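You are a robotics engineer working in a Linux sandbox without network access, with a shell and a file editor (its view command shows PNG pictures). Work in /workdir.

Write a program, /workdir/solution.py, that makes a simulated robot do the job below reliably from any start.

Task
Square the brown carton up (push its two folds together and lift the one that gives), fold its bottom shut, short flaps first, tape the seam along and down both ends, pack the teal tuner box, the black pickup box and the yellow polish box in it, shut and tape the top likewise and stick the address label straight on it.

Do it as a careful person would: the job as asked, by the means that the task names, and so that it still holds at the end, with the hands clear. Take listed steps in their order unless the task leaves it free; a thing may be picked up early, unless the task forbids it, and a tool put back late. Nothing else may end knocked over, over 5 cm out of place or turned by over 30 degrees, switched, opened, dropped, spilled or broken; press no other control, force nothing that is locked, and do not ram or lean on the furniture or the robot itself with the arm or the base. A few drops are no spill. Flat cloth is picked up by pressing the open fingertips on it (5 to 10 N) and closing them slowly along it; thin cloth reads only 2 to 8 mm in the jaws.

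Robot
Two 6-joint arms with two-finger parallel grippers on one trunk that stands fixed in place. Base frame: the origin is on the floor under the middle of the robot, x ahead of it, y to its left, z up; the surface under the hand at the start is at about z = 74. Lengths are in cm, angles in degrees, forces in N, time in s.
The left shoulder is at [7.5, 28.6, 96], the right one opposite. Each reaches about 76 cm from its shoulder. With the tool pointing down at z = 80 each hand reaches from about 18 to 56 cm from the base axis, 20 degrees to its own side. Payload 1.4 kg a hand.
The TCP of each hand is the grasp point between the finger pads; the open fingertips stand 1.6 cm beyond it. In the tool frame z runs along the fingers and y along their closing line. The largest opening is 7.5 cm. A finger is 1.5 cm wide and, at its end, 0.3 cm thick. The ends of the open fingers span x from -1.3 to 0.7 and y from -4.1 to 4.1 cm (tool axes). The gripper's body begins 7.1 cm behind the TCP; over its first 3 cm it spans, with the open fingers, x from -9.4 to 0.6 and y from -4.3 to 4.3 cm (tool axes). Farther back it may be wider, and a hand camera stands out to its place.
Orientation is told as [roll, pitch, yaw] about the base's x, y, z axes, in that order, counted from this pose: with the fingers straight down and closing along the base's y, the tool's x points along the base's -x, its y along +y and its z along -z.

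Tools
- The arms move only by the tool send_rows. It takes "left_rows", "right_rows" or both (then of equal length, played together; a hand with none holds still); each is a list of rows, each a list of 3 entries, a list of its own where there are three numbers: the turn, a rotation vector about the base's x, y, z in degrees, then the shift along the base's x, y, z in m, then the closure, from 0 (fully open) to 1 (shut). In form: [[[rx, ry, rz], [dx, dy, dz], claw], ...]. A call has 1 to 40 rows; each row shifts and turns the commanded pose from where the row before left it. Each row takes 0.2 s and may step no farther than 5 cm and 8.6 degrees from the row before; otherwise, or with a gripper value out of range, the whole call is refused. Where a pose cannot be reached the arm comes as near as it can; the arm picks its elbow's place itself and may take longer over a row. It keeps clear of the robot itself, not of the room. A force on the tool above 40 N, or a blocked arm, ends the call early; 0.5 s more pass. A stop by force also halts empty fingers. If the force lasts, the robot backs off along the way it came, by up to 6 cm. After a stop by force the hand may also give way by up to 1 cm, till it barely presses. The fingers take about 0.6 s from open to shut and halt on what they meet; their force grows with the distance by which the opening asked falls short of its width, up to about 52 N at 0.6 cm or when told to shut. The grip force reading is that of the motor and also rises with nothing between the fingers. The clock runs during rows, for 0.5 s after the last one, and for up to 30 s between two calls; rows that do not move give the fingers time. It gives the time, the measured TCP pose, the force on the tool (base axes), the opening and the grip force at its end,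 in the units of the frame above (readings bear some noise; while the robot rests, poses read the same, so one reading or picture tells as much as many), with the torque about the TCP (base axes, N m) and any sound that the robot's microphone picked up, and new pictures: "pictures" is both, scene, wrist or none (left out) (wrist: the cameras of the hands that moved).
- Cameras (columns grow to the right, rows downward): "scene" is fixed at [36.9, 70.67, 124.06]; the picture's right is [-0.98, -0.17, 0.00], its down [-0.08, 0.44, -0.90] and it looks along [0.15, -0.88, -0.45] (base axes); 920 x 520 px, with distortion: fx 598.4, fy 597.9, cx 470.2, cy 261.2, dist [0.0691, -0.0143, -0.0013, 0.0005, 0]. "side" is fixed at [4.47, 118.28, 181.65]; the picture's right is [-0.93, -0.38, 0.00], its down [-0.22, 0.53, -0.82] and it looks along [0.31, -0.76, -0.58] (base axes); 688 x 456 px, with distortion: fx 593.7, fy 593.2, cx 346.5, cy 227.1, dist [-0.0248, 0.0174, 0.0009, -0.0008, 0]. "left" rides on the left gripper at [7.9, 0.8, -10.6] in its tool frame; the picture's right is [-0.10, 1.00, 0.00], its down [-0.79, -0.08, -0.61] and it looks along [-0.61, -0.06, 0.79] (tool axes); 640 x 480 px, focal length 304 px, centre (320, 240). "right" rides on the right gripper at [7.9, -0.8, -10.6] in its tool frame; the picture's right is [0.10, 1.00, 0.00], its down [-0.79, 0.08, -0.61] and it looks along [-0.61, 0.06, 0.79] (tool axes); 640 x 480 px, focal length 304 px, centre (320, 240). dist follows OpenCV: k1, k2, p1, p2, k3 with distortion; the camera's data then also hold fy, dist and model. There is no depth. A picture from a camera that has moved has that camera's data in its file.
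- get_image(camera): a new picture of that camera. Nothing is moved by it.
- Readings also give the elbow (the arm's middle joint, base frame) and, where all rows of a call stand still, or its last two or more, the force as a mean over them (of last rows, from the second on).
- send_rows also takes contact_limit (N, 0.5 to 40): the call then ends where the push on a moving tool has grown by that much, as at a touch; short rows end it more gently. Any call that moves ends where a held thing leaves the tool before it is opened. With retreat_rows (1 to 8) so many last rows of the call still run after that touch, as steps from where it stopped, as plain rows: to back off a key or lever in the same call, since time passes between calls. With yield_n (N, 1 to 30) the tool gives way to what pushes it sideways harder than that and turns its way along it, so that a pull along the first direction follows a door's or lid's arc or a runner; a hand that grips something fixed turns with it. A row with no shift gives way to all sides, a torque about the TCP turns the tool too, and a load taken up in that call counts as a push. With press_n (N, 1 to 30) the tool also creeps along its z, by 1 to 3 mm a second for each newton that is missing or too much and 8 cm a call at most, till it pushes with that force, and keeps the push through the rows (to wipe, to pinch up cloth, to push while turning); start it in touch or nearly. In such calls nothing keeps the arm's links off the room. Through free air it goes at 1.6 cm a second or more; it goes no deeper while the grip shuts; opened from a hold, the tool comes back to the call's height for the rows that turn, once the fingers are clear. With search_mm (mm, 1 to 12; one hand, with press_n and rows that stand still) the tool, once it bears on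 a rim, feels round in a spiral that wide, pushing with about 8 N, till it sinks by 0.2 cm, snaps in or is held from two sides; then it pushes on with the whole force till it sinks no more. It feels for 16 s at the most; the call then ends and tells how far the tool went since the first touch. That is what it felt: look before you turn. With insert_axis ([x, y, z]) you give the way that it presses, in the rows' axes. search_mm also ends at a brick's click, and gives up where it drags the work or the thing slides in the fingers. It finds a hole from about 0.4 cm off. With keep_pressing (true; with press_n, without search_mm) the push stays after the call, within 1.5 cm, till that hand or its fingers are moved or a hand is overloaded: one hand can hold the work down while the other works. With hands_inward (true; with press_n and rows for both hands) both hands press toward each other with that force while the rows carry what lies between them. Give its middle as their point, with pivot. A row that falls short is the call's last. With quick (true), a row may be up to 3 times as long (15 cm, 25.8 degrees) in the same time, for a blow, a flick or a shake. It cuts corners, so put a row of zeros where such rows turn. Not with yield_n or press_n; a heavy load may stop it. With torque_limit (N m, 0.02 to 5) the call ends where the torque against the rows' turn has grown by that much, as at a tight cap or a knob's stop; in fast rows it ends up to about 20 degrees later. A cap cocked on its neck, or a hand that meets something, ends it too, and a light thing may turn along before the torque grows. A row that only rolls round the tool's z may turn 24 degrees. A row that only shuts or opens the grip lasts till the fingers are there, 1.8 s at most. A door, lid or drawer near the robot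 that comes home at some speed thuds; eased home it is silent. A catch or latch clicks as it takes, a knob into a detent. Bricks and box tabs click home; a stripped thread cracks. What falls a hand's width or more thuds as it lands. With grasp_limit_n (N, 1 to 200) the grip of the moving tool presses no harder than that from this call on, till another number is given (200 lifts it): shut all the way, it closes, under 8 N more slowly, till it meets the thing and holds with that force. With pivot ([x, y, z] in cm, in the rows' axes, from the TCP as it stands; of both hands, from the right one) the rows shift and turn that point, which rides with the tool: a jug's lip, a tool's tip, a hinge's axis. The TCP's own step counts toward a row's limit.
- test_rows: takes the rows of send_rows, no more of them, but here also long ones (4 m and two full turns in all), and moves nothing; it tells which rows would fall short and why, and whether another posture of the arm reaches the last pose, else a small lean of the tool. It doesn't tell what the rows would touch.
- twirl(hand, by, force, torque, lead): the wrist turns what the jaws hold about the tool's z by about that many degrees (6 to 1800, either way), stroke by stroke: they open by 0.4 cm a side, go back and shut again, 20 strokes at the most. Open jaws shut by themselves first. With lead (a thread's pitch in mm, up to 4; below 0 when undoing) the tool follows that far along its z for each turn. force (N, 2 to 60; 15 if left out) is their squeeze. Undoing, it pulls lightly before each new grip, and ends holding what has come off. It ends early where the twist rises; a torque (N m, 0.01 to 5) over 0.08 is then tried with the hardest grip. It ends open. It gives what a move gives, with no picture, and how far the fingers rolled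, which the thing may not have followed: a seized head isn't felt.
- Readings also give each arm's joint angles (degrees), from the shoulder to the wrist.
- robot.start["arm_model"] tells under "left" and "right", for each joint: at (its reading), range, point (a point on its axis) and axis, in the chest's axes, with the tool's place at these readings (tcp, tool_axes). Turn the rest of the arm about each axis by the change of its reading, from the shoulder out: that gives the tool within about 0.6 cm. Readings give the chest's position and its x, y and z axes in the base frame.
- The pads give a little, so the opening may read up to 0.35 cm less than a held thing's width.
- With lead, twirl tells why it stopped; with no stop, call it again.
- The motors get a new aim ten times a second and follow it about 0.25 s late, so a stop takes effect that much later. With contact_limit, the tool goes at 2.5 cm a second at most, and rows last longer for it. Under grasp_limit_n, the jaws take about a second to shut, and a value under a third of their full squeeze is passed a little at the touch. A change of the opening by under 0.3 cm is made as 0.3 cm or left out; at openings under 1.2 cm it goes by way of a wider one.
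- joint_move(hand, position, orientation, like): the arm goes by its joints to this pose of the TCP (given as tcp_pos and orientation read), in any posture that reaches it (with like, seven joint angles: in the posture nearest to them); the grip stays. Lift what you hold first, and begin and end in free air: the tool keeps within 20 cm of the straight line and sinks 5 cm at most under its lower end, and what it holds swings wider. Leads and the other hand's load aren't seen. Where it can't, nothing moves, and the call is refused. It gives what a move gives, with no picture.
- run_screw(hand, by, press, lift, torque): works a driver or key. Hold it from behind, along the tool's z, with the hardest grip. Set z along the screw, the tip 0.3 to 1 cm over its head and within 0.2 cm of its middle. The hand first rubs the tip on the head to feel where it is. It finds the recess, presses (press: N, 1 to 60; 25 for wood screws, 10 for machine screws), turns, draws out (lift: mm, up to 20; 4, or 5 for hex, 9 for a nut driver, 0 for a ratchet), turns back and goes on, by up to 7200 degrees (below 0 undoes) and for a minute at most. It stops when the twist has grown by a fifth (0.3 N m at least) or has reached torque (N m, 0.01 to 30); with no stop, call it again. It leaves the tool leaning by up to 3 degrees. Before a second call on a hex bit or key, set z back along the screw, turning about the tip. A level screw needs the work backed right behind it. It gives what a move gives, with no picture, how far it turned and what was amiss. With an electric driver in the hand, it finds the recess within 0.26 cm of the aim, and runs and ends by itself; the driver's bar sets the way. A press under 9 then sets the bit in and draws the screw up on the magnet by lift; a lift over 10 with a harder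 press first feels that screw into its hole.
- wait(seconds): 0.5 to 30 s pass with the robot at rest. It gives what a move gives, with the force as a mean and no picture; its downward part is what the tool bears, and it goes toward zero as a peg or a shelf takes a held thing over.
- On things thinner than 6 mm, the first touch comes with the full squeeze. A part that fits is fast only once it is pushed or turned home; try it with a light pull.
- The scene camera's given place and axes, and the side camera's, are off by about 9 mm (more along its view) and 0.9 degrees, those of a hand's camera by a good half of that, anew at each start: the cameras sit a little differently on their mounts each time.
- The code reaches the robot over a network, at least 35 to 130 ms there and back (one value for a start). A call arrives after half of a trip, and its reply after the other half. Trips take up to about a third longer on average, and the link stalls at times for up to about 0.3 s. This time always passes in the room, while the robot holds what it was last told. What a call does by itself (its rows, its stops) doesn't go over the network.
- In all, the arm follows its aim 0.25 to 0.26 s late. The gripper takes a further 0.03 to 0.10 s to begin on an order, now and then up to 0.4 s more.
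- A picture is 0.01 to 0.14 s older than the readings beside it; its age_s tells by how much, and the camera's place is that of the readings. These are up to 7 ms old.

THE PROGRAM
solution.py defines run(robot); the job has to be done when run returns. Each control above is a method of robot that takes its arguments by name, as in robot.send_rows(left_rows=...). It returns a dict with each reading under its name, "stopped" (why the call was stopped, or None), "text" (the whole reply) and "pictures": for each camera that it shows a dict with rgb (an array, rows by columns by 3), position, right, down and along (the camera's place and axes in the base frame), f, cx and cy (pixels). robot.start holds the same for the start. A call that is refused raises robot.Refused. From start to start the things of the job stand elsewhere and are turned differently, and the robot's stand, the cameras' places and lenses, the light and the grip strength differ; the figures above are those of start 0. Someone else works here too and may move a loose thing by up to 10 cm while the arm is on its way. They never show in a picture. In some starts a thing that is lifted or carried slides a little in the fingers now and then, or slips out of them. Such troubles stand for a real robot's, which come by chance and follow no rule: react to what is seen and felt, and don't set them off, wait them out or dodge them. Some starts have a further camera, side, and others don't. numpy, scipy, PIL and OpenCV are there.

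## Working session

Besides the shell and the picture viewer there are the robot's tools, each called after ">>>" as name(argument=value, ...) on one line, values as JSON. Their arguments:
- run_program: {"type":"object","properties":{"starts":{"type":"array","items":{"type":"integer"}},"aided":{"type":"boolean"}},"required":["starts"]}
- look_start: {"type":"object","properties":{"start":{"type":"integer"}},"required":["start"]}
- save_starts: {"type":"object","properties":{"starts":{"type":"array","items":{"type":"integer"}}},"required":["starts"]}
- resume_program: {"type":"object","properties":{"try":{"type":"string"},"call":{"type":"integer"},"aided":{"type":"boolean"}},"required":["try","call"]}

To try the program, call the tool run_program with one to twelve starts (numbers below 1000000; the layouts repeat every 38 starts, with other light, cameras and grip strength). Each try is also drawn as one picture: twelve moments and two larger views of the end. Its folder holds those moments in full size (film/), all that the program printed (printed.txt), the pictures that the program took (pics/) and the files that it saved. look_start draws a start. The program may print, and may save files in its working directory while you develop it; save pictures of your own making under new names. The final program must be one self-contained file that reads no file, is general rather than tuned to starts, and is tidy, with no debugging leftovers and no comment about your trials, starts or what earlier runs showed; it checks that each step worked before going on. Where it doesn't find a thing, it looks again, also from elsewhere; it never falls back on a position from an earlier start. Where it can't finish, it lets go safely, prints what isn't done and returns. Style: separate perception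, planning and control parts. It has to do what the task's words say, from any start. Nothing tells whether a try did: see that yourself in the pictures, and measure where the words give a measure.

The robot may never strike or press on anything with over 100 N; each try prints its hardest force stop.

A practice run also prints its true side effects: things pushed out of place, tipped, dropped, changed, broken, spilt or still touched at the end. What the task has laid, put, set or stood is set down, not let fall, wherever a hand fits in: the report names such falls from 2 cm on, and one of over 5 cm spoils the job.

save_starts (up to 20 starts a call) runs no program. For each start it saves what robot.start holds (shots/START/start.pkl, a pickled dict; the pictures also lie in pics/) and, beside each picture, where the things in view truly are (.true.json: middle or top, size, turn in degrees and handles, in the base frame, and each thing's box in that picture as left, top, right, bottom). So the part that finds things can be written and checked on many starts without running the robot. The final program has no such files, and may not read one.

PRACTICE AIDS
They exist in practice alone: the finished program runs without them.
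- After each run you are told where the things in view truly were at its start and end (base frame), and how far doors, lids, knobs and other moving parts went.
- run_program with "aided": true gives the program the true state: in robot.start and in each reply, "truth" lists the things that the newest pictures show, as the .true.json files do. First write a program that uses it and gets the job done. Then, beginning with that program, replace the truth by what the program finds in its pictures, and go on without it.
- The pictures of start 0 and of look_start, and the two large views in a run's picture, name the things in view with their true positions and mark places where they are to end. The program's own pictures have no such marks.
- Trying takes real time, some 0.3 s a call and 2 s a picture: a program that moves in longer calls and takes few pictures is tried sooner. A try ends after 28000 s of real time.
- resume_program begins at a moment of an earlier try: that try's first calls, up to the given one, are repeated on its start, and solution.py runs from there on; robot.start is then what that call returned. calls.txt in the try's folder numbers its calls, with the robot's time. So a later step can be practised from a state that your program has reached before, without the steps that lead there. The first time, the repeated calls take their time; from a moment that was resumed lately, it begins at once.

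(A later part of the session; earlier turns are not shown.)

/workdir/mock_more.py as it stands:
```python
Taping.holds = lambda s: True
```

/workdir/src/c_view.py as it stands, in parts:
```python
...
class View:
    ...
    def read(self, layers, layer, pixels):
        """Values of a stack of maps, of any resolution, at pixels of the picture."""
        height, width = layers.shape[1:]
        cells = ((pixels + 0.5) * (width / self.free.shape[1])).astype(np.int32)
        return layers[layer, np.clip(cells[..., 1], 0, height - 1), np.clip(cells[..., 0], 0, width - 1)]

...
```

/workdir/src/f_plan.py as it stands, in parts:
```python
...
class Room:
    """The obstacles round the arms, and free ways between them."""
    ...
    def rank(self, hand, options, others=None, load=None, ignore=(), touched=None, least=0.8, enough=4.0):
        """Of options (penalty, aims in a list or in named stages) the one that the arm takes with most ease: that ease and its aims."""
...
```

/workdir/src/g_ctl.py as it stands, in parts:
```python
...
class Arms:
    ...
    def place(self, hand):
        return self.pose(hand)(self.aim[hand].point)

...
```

```bash
cd /workdir; cat exp/src_ctx10/h_job.py; cat exp/e36.py exp/e37.py
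```

```text
# ---------------------------------------------------------------- control: the steps of the job

REST = {hand: Aim(Pose((30, 24 * SIDE[hand], 102), turn(Y, -10) @ TOOL_DOWN)) for hand in SIDE}
BOX_GRIP = 25.0
FULL_GRIP = 200.0


class Handling:
    """Carries the carton and the boxes."""

    def __init__(self, arms, eyes):
        self.arms, self.eyes, self.room = arms, eyes, arms.room

    def clamp(self, lines):
        """Presses the carton between both hands and takes it through the given places."""
        arms = self.arms
        touched = [[swept_by(line)] for line in lines[:1] * 3 + lines + lines[-1:] * 2]
        aims = {hand: self.room.choose(hand, clamp_options(hand, lines), ignore=CARTON, touched=touched) for hand in SIDE}

        def go(part, pace):
            if not arms.move({hand: aims[hand][part] for hand in SIDE}, pace):
                raise Trouble("the arms were stopped while they held the carton")

        for hand in SIDE:
            arms.travel(hand, aims[hand][0])
        go(1, 1.2)
        arms.settle(*SIDE)
        go(slice(2, 4), 0.4)
        for k in range(4, 3 + len(lines)): go(k, 1.0); self.eyes.peek()
        go(slice(-2, None), 0.7)

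    def pack(self, carton, name):
        arms, room = self.arms, self.room
        box = self.eyes.box(name)
        others = [room.blocks[other] for other in BOXES if other != name and other in room.blocks]
        best = None
        for penalty, grasp in sorted(box_grasps(box.size), key=lambda option: option[0]):
            try:
                pick = room.choose("right", pick_options(box, grasp), arms.posture("left"), ignore=BOXES, touched=[others] * 3, least=0.2)
                ease = room.last_ease
                place = room.choose("right", berth_options(carton, name, grasp), arms.posture("left"), ignore=CARTON, touched=[carton.blocks()] * 10)
            except Trouble:
                continue
            log("pack", name, "grasp", grasp.p, grasp.R[:, 2], ease, room.last_ease, to_rpy(pick[1].pose.R))
            break
        else:
            raise Trouble(f"the {name} is out of reach")
        arms.travel("right", pick[0])
        arms.move({"right": pick[1]}, 1.2)
        arms.settle("right")
        arms.grip("right", 0.0, grasp_limit_n=BOX_GRIP)
        del room.blocks[name]
        arms.load["right"] = placed(box_balls(box.size), grasp.inv())
        arms.move({"right": pick[2].changed(gap=0.0)}, 1.5); self.eyes.peek("right"); log("felt", arms.felt("right"), self.eyes.held(name, grasp))
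        down = [aim.changed(gap=0.0) for aim in place[:5]]
        arms.travel("right", down[0])
        arms.move({"right": down[1:4]}, 1.5)
        arms.settle("right"); self.eyes.peek("right")
        arms.move({"right": down[4].changed(push=-Z * 3)}, 0.5)
        arms.grip("right", place[5].gap + 0.2); self.eyes.peek("right")
        arms.load["right"] = None
        arms.move({"right": place[5:]}, 1.5); self.eyes.peek("right"); log("in carton", carton.pose.inv()(self.eyes.spy.truth[name]["centre"]), self.eyes.spy.truth[name])


class Folding:
    """Folds the four flaps of the carton's upper end in and holds them down."""

    def __init__(self, arms, eyes):
        self.arms, self.eyes, self.room = arms, eyes, arms.room

    def short_flaps(self):
        """Folds both short flaps; the open left hand is left holding them with a fingertip on each."""
        arms, carton = self.arms, self.eyes.carton()
        left, right = plan_short_flaps(self.room, carton)
        arms.travel("left", left[0])
        arms.travel("right", right[0])
        arms.move({"left": left[1], "right": right[1]})
        arms.settle(*SIDE)
        arms.move({"left": left[2:], "right": right[2:]}, 1.0); self.eyes.peek()
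        arms.move({"left": [left[5].away(0), left[4].away(0), left[3].away(Z), span_aim(carton, 28, 0)]}, 1.2)
        arms.settle("left"); self.eyes.peek()
        arms.move({"left": [span_aim(carton, *station) for station in ((45, 0.2), (60, 0.5), (76, 0.9), (93, 1.0))]}, 1.0)
        seam = carton.pose.R[:, 0]
        arms.move({"left": arms.aim["left"].changed(push=-Z * 6, point=vec(0.7, 0, 1.6)),
                   "right": [right[7].away(shift) for shift in (0, Z * 2 - seam * 2, Z * 9 - seam * 6)]}, 1.5)

    def long_flaps(self):
        """Bends the far long flap over the short ones and then the near one; both stay about half shut."""
        arms, carton = self.arms, self.eyes.carton()
        far = plan_far_flap(self.room, carton, arms.posture("left"))
        arms.travel("right", far[0])
        arms.move({"right": far[1]}, 1.2)
        arms.settle("right")
        arms.grip("right", 0.0, grasp_limit_n=FULL_GRIP)
        arms.move({"right": far[3:5]}, 1.0)
        arms.withdraw("left", 12)
        arms.move({"right": [far[5], far[5].changed(gap=far[6].gap)] + far[6:]}, 1.0); self.eyes.peek()
        arms.move({"right": [far[6].away(0), far[5].changed(gap=far[6].gap), far[5]]}, 1.0)
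        carton = self.eyes.carton()
        near = plan_near_flap(self.room, carton, arms.posture("right"))
        arms.travel("left", near[0])
        arms.move({"left": near[1]}, 1.2)
        arms.settle("left")
        yielding = [far[5]] * 6 + [far[5].toward(far[4], 0.5)]
        against = [aim.changed(push=aim.push - other.push * vec(0.9, 0.9, 0)) for aim, other in zip(yielding, near[2:])]
        arms.move({"left": near[2:], "right": against}, 0.8); self.eyes.peek()
        arms.move({"left": [aim.away(0) for aim in near[7:4:-1]] + [near[5].away(Z * 4 + carton.pose.R[:, 1] * 2)]}, 1.5)
        arms.move({"right": far[4].changed(gap=3.0).away(0)}, rest=1)
        arms.withdraw("right", 5)

    def hold_down(self):
        """Presses both long flaps flat with the right hand and leaves it there."""
        arms, carton = self.arms, self.eyes.carton(above=12)
        arms.travel("left", REST["left"])
        aims = plan_hold(self.room, carton); log("fin", self.room.last_ease, carton.pose.inv()(aims[-1].place), carton.pose.R.T @ aims[-1].pose.R[:, 2])
        arms.travel("right", aims[0])
        arms.settle("right")
        arms.move({"right": aims[1:5]}, 0.8)
        return aims[5:]


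class Taping:
    """Works the tape gun."""

    def __init__(self, arms, eyes):
        self.arms, self.eyes, self.room = arms, eyes, arms.room

    def lay_down(self, place):
        arms = self.arms
        aim = Aim(place @ TAPING_GRASP, gap=0.0)
        arms.travel("left", aim.away(Z * 5))
        arms.settle("left")
        arms.move({"left": aim.changed(push=-Z * 3)}, 0.8)
        arms.weight["left"], arms.load["left"] = (0.0, FINGERTIP), None
        arms.move({"left": aim.changed(gap=6.0)}, rest=2)
        arms.move({"left": aim.changed(gap=6.0).away(Z * 6)}, 1.5)
        self.room.set_gun(place)

    def pick_up(self):
        arms, gun = self.arms, self.eyes.gun()
        aim = Aim(gun @ TAPING_GRASP, gap=6.0)
        arms.travel("left", aim.away(Z * 6))
        arms.move({"left": aim}, 1.5)
        arms.settle("left")
        arms.grip("left", 0.0, grasp_limit_n=FULL_GRIP)
        self.room.set_gun(None)
        arms.load["left"], arms.weight["left"] = gun_load(TAPING_GRASP), (GUN_WEIGHT, TAPING_GRASP.inv()(GUN_MIDDLE))
        arms.move({"left": arms.aim["left"].away(Z * 7)}, 1.2)

    def stroke(self, aims, pace=0.7):
        """Rolls the gun through some aims; returns how often the tape was heard to come off the roll."""
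        self.arms.move({"left": aims}, pace); self.eyes.peek(None); log("   heard", self.arms.reply.get("heard"), self.eyes.roller())
        return str(self.arms.reply.get("heard")).count("rip")

    def tape(self, carton, aside):
        arms, strokes = self.arms, taping_strokes(carton)
        arms.travel("left", strokes["near"][0])
        arms.move({"left": strokes["near"][1]}, 1.0)
        arms.settle("left")
        for name in ("start", "up", "over"):
            self.stroke(strokes[name])
        arms.move({"right": aside}, 1.0)
        for name in ("along", "down", "cut"):
            self.stroke(strokes[name])
        arms.move({"right": aside[1]}, 1.5)
PARK = Pose((37, 27, 76.9), turn(Z, 47)) @ Pose(-ROLL)
def run(robot):
    spy, room, arms = dev_rig(robot); blocks35(room); eyes = TrueEyes(spy, arms); room.set_gun(PARK)
    K = eyes.carton(above=5.5); ex = K.pose.R[:, 0]
    look_at(spy, room, arms, "right", K.pose(-11.3, 0, 2), ex - Z * 0.8, 18)
    look_at(spy, room, arms, "left", K.pose(11.3, 0, 2), -ex - Z * 0.8, 20)
    L = eyes.label(); room.blocks["feeder"] = Block(L @ Pose((2.6, 0, -3.8)), (11.8, 12, 7.4))
    look_at(spy, room, arms, "right", L(-4, 0, 0), L.R @ vec(1, 0.3, -0.6), 16)
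    A = room.choose("right", peel_options(L), arms.posture("left"), ignore=("feeder",)); log("peel", room.last_ease, L.R.T @ A[1].pose.R[:, 2], L.R.T @ A[1].pose.R[:, 0])
    arms.travel("left", Aim(Pose((36, 8, 102), turn(Z, -60) @ turn(Y, -40) @ TOOL_DOWN)))
    arms.travel("right", A[0]); arms.settle("right"); arms.move({"right": A[1]}, 0.8); arms.settle("right"); spy.state("right")
    def tell(cams=("right",)):
        for c in cams: spy.get_image(camera=c)
        t = spy.truth["address label"]; log("label", t["centre"], t["yaw"], t["tilt"], t.get("foot_top_z"), "in tool", arms.pose("right").inv()(vec(*t["centre"])))
    arms.grip("right", 0.0); tell()
    arms.move({"right": A[2]}, 0.5); tell(("right", "scene"))
    arms.move({"right": A[3]}, 0.8); tell(("right", "scene", "side", "left"))
PARK = Pose((37, 27, 76.9), turn(Z, 47)) @ Pose(-ROLL)
def run(robot):
    spy, room, arms = dev_rig(robot); blocks35(room); eyes = TrueEyes(spy, arms); room.set_gun(PARK)
    K = eyes.carton(above=5.5)
    def tell(cams=("scene",)):
        for c in cams: spy.get_image(camera=c)
        t = spy.truth["address label"]; log("label", K.pose.inv()(vec(*t["centre"])), wrap(t["yaw"] + 90 - K.pose.yaw), t["tilt"], t.get("foot_top_z"), "heard", arms.reply.get("heard"))
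    spot = K.pose @ Pose((-0.5, 0, SHUT_HEIGHT))
    lay = room.choose("right", lay_options(spot, 1, 0), ignore=CARTON, touched=[[K.hull(above=SHUT_HEIGHT)]] * 7, least=0.2); log("lay", room.last_ease, to_rpy(lay[3].pose.R))
    first = room.choose("left", dab_options(spot, [(4.3, 0), (1.4, 0)]), Sweep([a.posture("right") for a in lay[3:]]), ignore=CARTON); log("dab", room.last_ease, spot.R.T @ first[0].pose.R[:, 2], spot.R.T @ first[0].pose.R[:, 0])
    arms.load["right"] = np.array([(0, 0, 5, 3.0), (0, 0, 9, 3.0)])
    arms.travel("left", Aim(Pose((42, 22, 100), turn(Z, -60) @ turn(Y, -30) @ TOOL_DOWN), gap=0.0))
    arms.travel("right", lay[0]); arms.settle("right"); tell(("scene", "left", "side"))
    arms.load["right"] = None
    arms.move({"right": lay[1]}, 0.8); tell(("right",))
    arms.move({"right": lay[2]}, 0.8); tell(("right",))
    arms.move({"right": lay[3]}, 0.8); tell(("right", "left"))
    arms.travel("left", first[0].away(Z * 2)); arms.settle("left")
    arms.move({"left": first[:5]}, 0.8); tell(("right", "left"))
    arms.move({"right": lay[4]}, rest=2); tell(("right",))
    arms.move({"right": lay[5]}, 0.6); tell(("right",))
    arms.move({"right": lay[6]}, 1.5); arms.move({"left": first[5]}); tell(("right", "left"))
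    arms.travel("right", REST["right"])
    rest = room.choose("left", dab_options(spot, [(-1.4, 0), (-4.3, 0)]), arms.posture("right"), ignore=CARTON)
    arms.travel("left", rest[0].away(Z * 1))
    arms.move({"left": rest[:3]}, 0.8); tell(("left",))
    arms.move({"left": rest[3:]}, 0.8); tell(("left",))
    arms.move({"left": rest[-1].away(Z * 6)})
    arms.travel("left", REST["left"])
    look_at(spy, room, arms, "right", spot.p, K.pose.R @ vec(0.1, 1, -0.35), 20); tell(("scene", "side"))
```

```bash
cd /workdir; cat >> mock_more.py <<'E'
if os.environ.get("WHY"):
    _D = {}; exec(open('/workdir/dev.py').read(), _D)
    _choose = Room.choose
    def choose(s, hand, options, *others, **c):
        options = list(options)
        try: return _choose(s, hand, options, *others, **c)
        except Trouble:
            e, aims = s.rank(hand, options, *others, **{**c, 'least': -100})
            aims = sum(aims.values(), []) if isinstance(aims, dict) else aims
            print("\n  no room", hand, round(e, 1), traceback.extract_stack()[-2].name)
            for k, a in enumerate(aims):
                o = others[0] if others else None
                o = o[k] if isinstance(o, list) else o
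                w = _D['why'](s, hand, a, o, others[1] if len(others) > 1 else None, c['touched'][k] if c.get('touched') else (), c.get('ignore', ()), c.get('least', 0.8) + 0.01)
                if w: print("    ", k, a.place.round(1), w)
            raise
    Room.choose = choose
E
export OMP_NUM_THREADS=1; (M=a WHY=1 python3 mock.py 1 7 8 11 > /tmp/a.txt 2>&1 &  M=b WHY=1 python3 mock.py 12 21 28 33 > /tmp/b.txt 2>&1; wait); cat /tmp/a.txt /tmp/b.txt; grep -h "park\|carry" /tmp/mocka/log1.txt /tmp/mockb/log21.txt
```

```text
1 
  no room left 0.1 plan_clamp
     0 [32.6  4.3 81.5] {'robot0': (-0.0, 290)}
     2 [33.8  1.5 81.5] {'t0': (-0.1, 6)}
     3 [33.7  1.6 81.5] {'t0': (0.0, 6)}
     4 [33.7  1.6 87. ] {'t0': (0.0, 6)}
     5 [33.7  1.6 91. ] {'t0': (-0.0, 6)}
     6 [33.7  1.6 93.8] {'t0': (-0.0, 6)}
     7 [42.2  7.4 93.8] {'t0': (-0.0, 6)}
     8 [49.4  8.6 93.8] {'t0': (-0.0, 6)}
     9 [49.4  8.6 91.3] {'t0': (-0.0, 6)}
     10 [49.4  8.6 91.3] {'t0': (-0.0, 6)}

  no room left -0.2 plan_swing
     1 [34.9 19.4 74.8] {'t0': (-0.4, 81)}
     2 [34.9 19.4 74.8] {'t0': (-0.4, 83)}
     3 [33.9 18.1 74.8] {'t0': (-0.4, 83)}
     4 [33.  16.9 74.8] {'t0': (-0.4, 83)}
     5 [32.3 15.8 74.8] {'t0': (-0.4, 83)}
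     6 [31.7 14.9 74.8] {'t0': (-0.4, 83)}
     7 [31.3 14.  74.8] {'brown 0': (0.2, 317), 't0': (-0.4, 83)}
     8 [31.3 14.  74.8] {'brown 0': (0.2, 317), 't0': (-0.4, 81)}
     9 [31.3 14.  80.8] {'brown 0': (0.2, 317)}
trouble in get_ready the left hand has no room to work
    robot time 126 cpu 3 ["!! TROUBLE the left hand has no room to work ['get_ready:1927', 'swing:1899', 'grasp:1876', '<lambda>:1899', 'plan_swing:1373', 'choose:7', 'choose:967']\n"]
7 
  no room left -0.6 plan_swing
     0 [41.6 19.9 80.8] {'brown 0': (0.4, 122)}
     1 [41.6 19.9 74.8] {'brown 0': (0.4, 122), 't0': (-0.4, 81)}
     2 [41.6 19.9 74.8] {'t0': (-0.4, 83)}
     3 [39.1 18.4 74.8] {'t0': (-0.4, 83)}
     4 [36.9 17.1 74.8] {'t0': (-0.4, 83)}
     5 [34.8 15.9 74.8] {'brown 0': (0.3, 316), 't0': (-0.4, 83)}
     6 [33.  14.9 74.8] {'brown 0': (-0.9, 317), 't0': (-0.4, 83)}
     7 [31.3 14.  74.8] {'brown 0': (-0.4, 317), 't0': (-0.4, 83)}
     8 [31.3 14.  74.8] {'brown 0': (-0.4, 317), 't0': (-0.4, 81)}
     9 [31.3 14.  80.8] {'brown 0': (-0.4, 317)}
trouble in get_ready the left hand has no room to work
    robot time 130 cpu 3 ["!! TROUBLE the left hand has no room to work ['get_ready:1927', 'swing:1899', 'grasp:1876', '<lambda>:1899', 'plan_swing:1373', 'choose:7', 'choose:967']\n"]
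8 
  no room left -0.6 plan_swing
     0 [37.  19.  80.8] {'brown 0': (-0.1, 118)}
     1 [37.  19.  74.8] {'brown 0': (-0.1, 118), 't0': (-0.4, 81)}
     2 [37.  19.  74.8] {'t0': (-0.4, 83)}
     3 [35.3 18.  74.8] {'brown 0': (0.3, 313), 't0': (-0.4, 83)}
     4 [33.8 17.  74.8] {'brown 0': (0.3, 314), 't0': (-0.4, 83)}
     5 [32.4 16.2 74.8] {'brown 0': (0.0, 316), 't0': (-0.4, 83)}
     6 [31.2 15.4 74.8] {'brown 0': (-0.8, 317), 't0': (-0.4, 83)}
     7 [30.1 14.8 74.8] {'brown 0': (-0.9, 317), 't0': (-0.4, 83)}
     8 [30.1 14.8 74.8] {'brown 0': (-0.9, 317), 't0': (-0.4, 81)}
     9 [30.1 14.8 80.8] {'brown 0': (-0.9, 317)}
trouble in get_ready the left hand has no room to work
    robot time 126 cpu 5 ["!! TROUBLE the left hand has no room to work ['get_ready:1927', 'swing:1899', 'grasp:1876', '<lambda>:1899', 'plan_swing:1373', 'choose:7', 'choose:967']\n"]
11 
  no room left -5.1 plan_clamp
     0 [32.8 11.9 81.5] {'robot0': (0.2, 290), 'q': [37, 21, 176, -81, 107, 47]}
     2 [34.   9.  81.5] {'t0': (-0.1, 6)}
     3 [34.   9.1 81.5] {'t0': (0.0, 6)}
     4 [34.   9.1 87. ] {'t0': (-0.0, 6)}
     5 [34.   9.1 91. ] {'t0': (-0.0, 6)}
     6 [34.   9.1 93.8] {'t0': (-0.0, 6)}
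     7 [42.3 11.1 93.8] {'t0': (0.0, 6)}
     8 [49.4  8.6 93.8] {'t0': (0.0, 6)}
     9 [49.4  8.6 91.3] {'t0': (0.0, 6)}
     10 [49.4  8.6 91.3] {'t0': (0.0, 6)}

  no room left 0.5 plan_swing
     1 [38.9 28.4 74.8] {'t0': (0.1, 97)}
     2 [38.9 28.4 74.8] {'t0': (0.1, 99)}
     3 [36.8 25.6 74.8] {'t0': (0.1, 99)}
     4 [34.9 23.  74.8] {'t0': (0.1, 99)}
     5 [33.2 20.5 74.8] {'t0': (0.1, 99)}
     6 [31.6 18.1 74.8] {'t0': (0.1, 99)}
     7 [30.3 16.  74.8] {'t0': (0.1, 99)}
     8 [30.3 16.  74.8] {'t0': (0.1, 97)}
trouble in get_ready the left hand has no room to work
    robot time 127 cpu 3 ["!! TROUBLE the left hand has no room to work ['get_ready:1927', 'swing:1899', 'grasp:1876', '<lambda>:1899', 'plan_swing:1373', 'choose:7', 'choose:967']\n"]
12 
  no room left -1.5 plan_swing
     0 [44.9 19.5 80.8] {'brown 0': (-0.8, 158)}
     1 [44.9 19.5 74.8] {'brown 0': (-0.8, 158), 't0': (-0.4, 81)}
     2 [44.9 19.5 74.8] {'brown 0': (-0.2, 227), 't0': (-0.4, 83)}
     3 [41.6 18.4 74.8] {'brown 0': (-0.5, 216), 't0': (-0.4, 83)}
     4 [38.5 17.3 74.8] {'brown 0': (-0.5, 313), 't0': (-0.4, 83)}
     5 [35.6 16.4 74.8] {'brown 0': (-0.8, 316), 't0': (-0.4, 83)}
     6 [32.8 15.5 74.8] {'brown 0': (-1.8, 317), 't0': (-0.4, 83)}
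     7 [30.1 14.8 74.8] {'brown 0': (0.1, 317), 't0': (-0.4, 83)}
     8 [30.1 14.8 74.8] {'brown 0': (0.1, 317), 't0': (-0.4, 81)}
     9 [30.1 14.8 80.8] {'brown 0': (0.1, 317)}
trouble in get_ready the left hand has no room to work
    robot time 130 cpu 3 ["!! TROUBLE the left hand has no room to work ['get_ready:1927', 'swing:1899', 'grasp:1876', '<lambda>:1899', 'plan_swing:1373', 'choose:7', 'choose:967']\n"]
21 
  no room left -0.9 plan_swing
     0 [27.8 22.5 80.8] {'brown 0': (0.4, 114)}
     1 [27.8 22.5 74.8] {'table0': (0.5, 0), 'brown 0': (0.4, 114), 't0': (-1.2, 97)}
     2 [27.8 22.5 74.8] {'table0': (0.5, 0), 't0': (-1.2, 99)}
     3 [27.4 20.4 74.8] {'table0': (0.5, 0), 't0': (-1.2, 99)}
     4 [27.2 18.5 74.8] {'table0': (0.5, 0), 'brown 0': (0.3, 197), 't0': (-1.2, 99)}
     5 [27.2 16.7 74.8] {'table0': (0.5, 0), 'brown 0': (-0.1, 313), 't0': (-1.2, 99)}
     6 [27.6 15.2 74.8] {'table0': (0.5, 0), 'brown 0': (-0.3, 313), 't0': (-1.2, 99)}
     7 [28.1 13.8 74.8] {'table0': (0.5, 0), 'brown 0': (-0.3, 313), 't0': (-1.2, 99)}
     8 [28.1 13.8 74.8] {'table0': (0.5, 0), 'brown 0': (-1.0, 134), 't0': (-1.2, 97)}
     9 [28.1 13.8 80.8] {'brown 0': (-1.0, 134)}
trouble in get_ready the left hand has no room to work
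    robot time 127 cpu 3 ["!! TROUBLE the left hand has no room to work ['get_ready:1927', 'swing:1899', 'grasp:1876', '<lambda>:1899', 'plan_swing:1373', 'choose:7', 'choose:967']\n"]
28 
  no room left -0.2 plan_swing
     1 [28.6 23.9 74.8] {'t0': (-0.4, 81)}
     2 [28.6 23.9 74.8] {'t0': (-0.4, 83)}
     3 [28.7 22.2 74.8] {'t0': (-0.4, 83)}
     4 [29.  20.7 74.8] {'brown 0': (0.4, 317), 't0': (-0.4, 83)}
     5 [29.6 19.3 74.8] {'brown 0': (0.1, 317), 't0': (-0.4, 83)}
     6 [30.4 18.1 74.8] {'brown 0': (-0.3, 316), 't0': (-0.4, 83)}
     7 [31.3 17.  74.8] {'brown 0': (-0.5, 316), 't0': (-0.4, 83)}
     8 [31.3 17.  74.8] {'brown 0': (-0.5, 316), 't0': (-0.4, 81)}
     9 [31.3 17.  80.8] {'brown 0': (-0.5, 316)}
trouble in get_ready the left hand has no room to work
    robot time 128 cpu 4 ["!! TROUBLE the left hand has no room to work ['get_ready:1927', 'swing:1899', 'grasp:1876', '<lambda>:1899', 'plan_swing:1373', 'choose:7', 'choose:967']\n"]
33 trouble in stand_up no free way for the right arm
    robot time 125 cpu 6 ["!! TROUBLE no free way for the right arm ['stand_up:1924', 'stand_up:1835', 'standing:1743', 'inspect:1722', 'look_at:1682', 'travel:1560', 'route:1004']\n"]
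   carry [42.04 -7.22] 113 -> [41.21 -0.64] 53 goal [41.  1.] cpu 0.92
   park [37. 24.] 47 cpu 0.04
   carry [33.33 -3.26] 97 -> [37.07  2.95] 55 goal [38.   4.5] cpu 0.58
   park [34. 24.] 47 cpu 0.04
```

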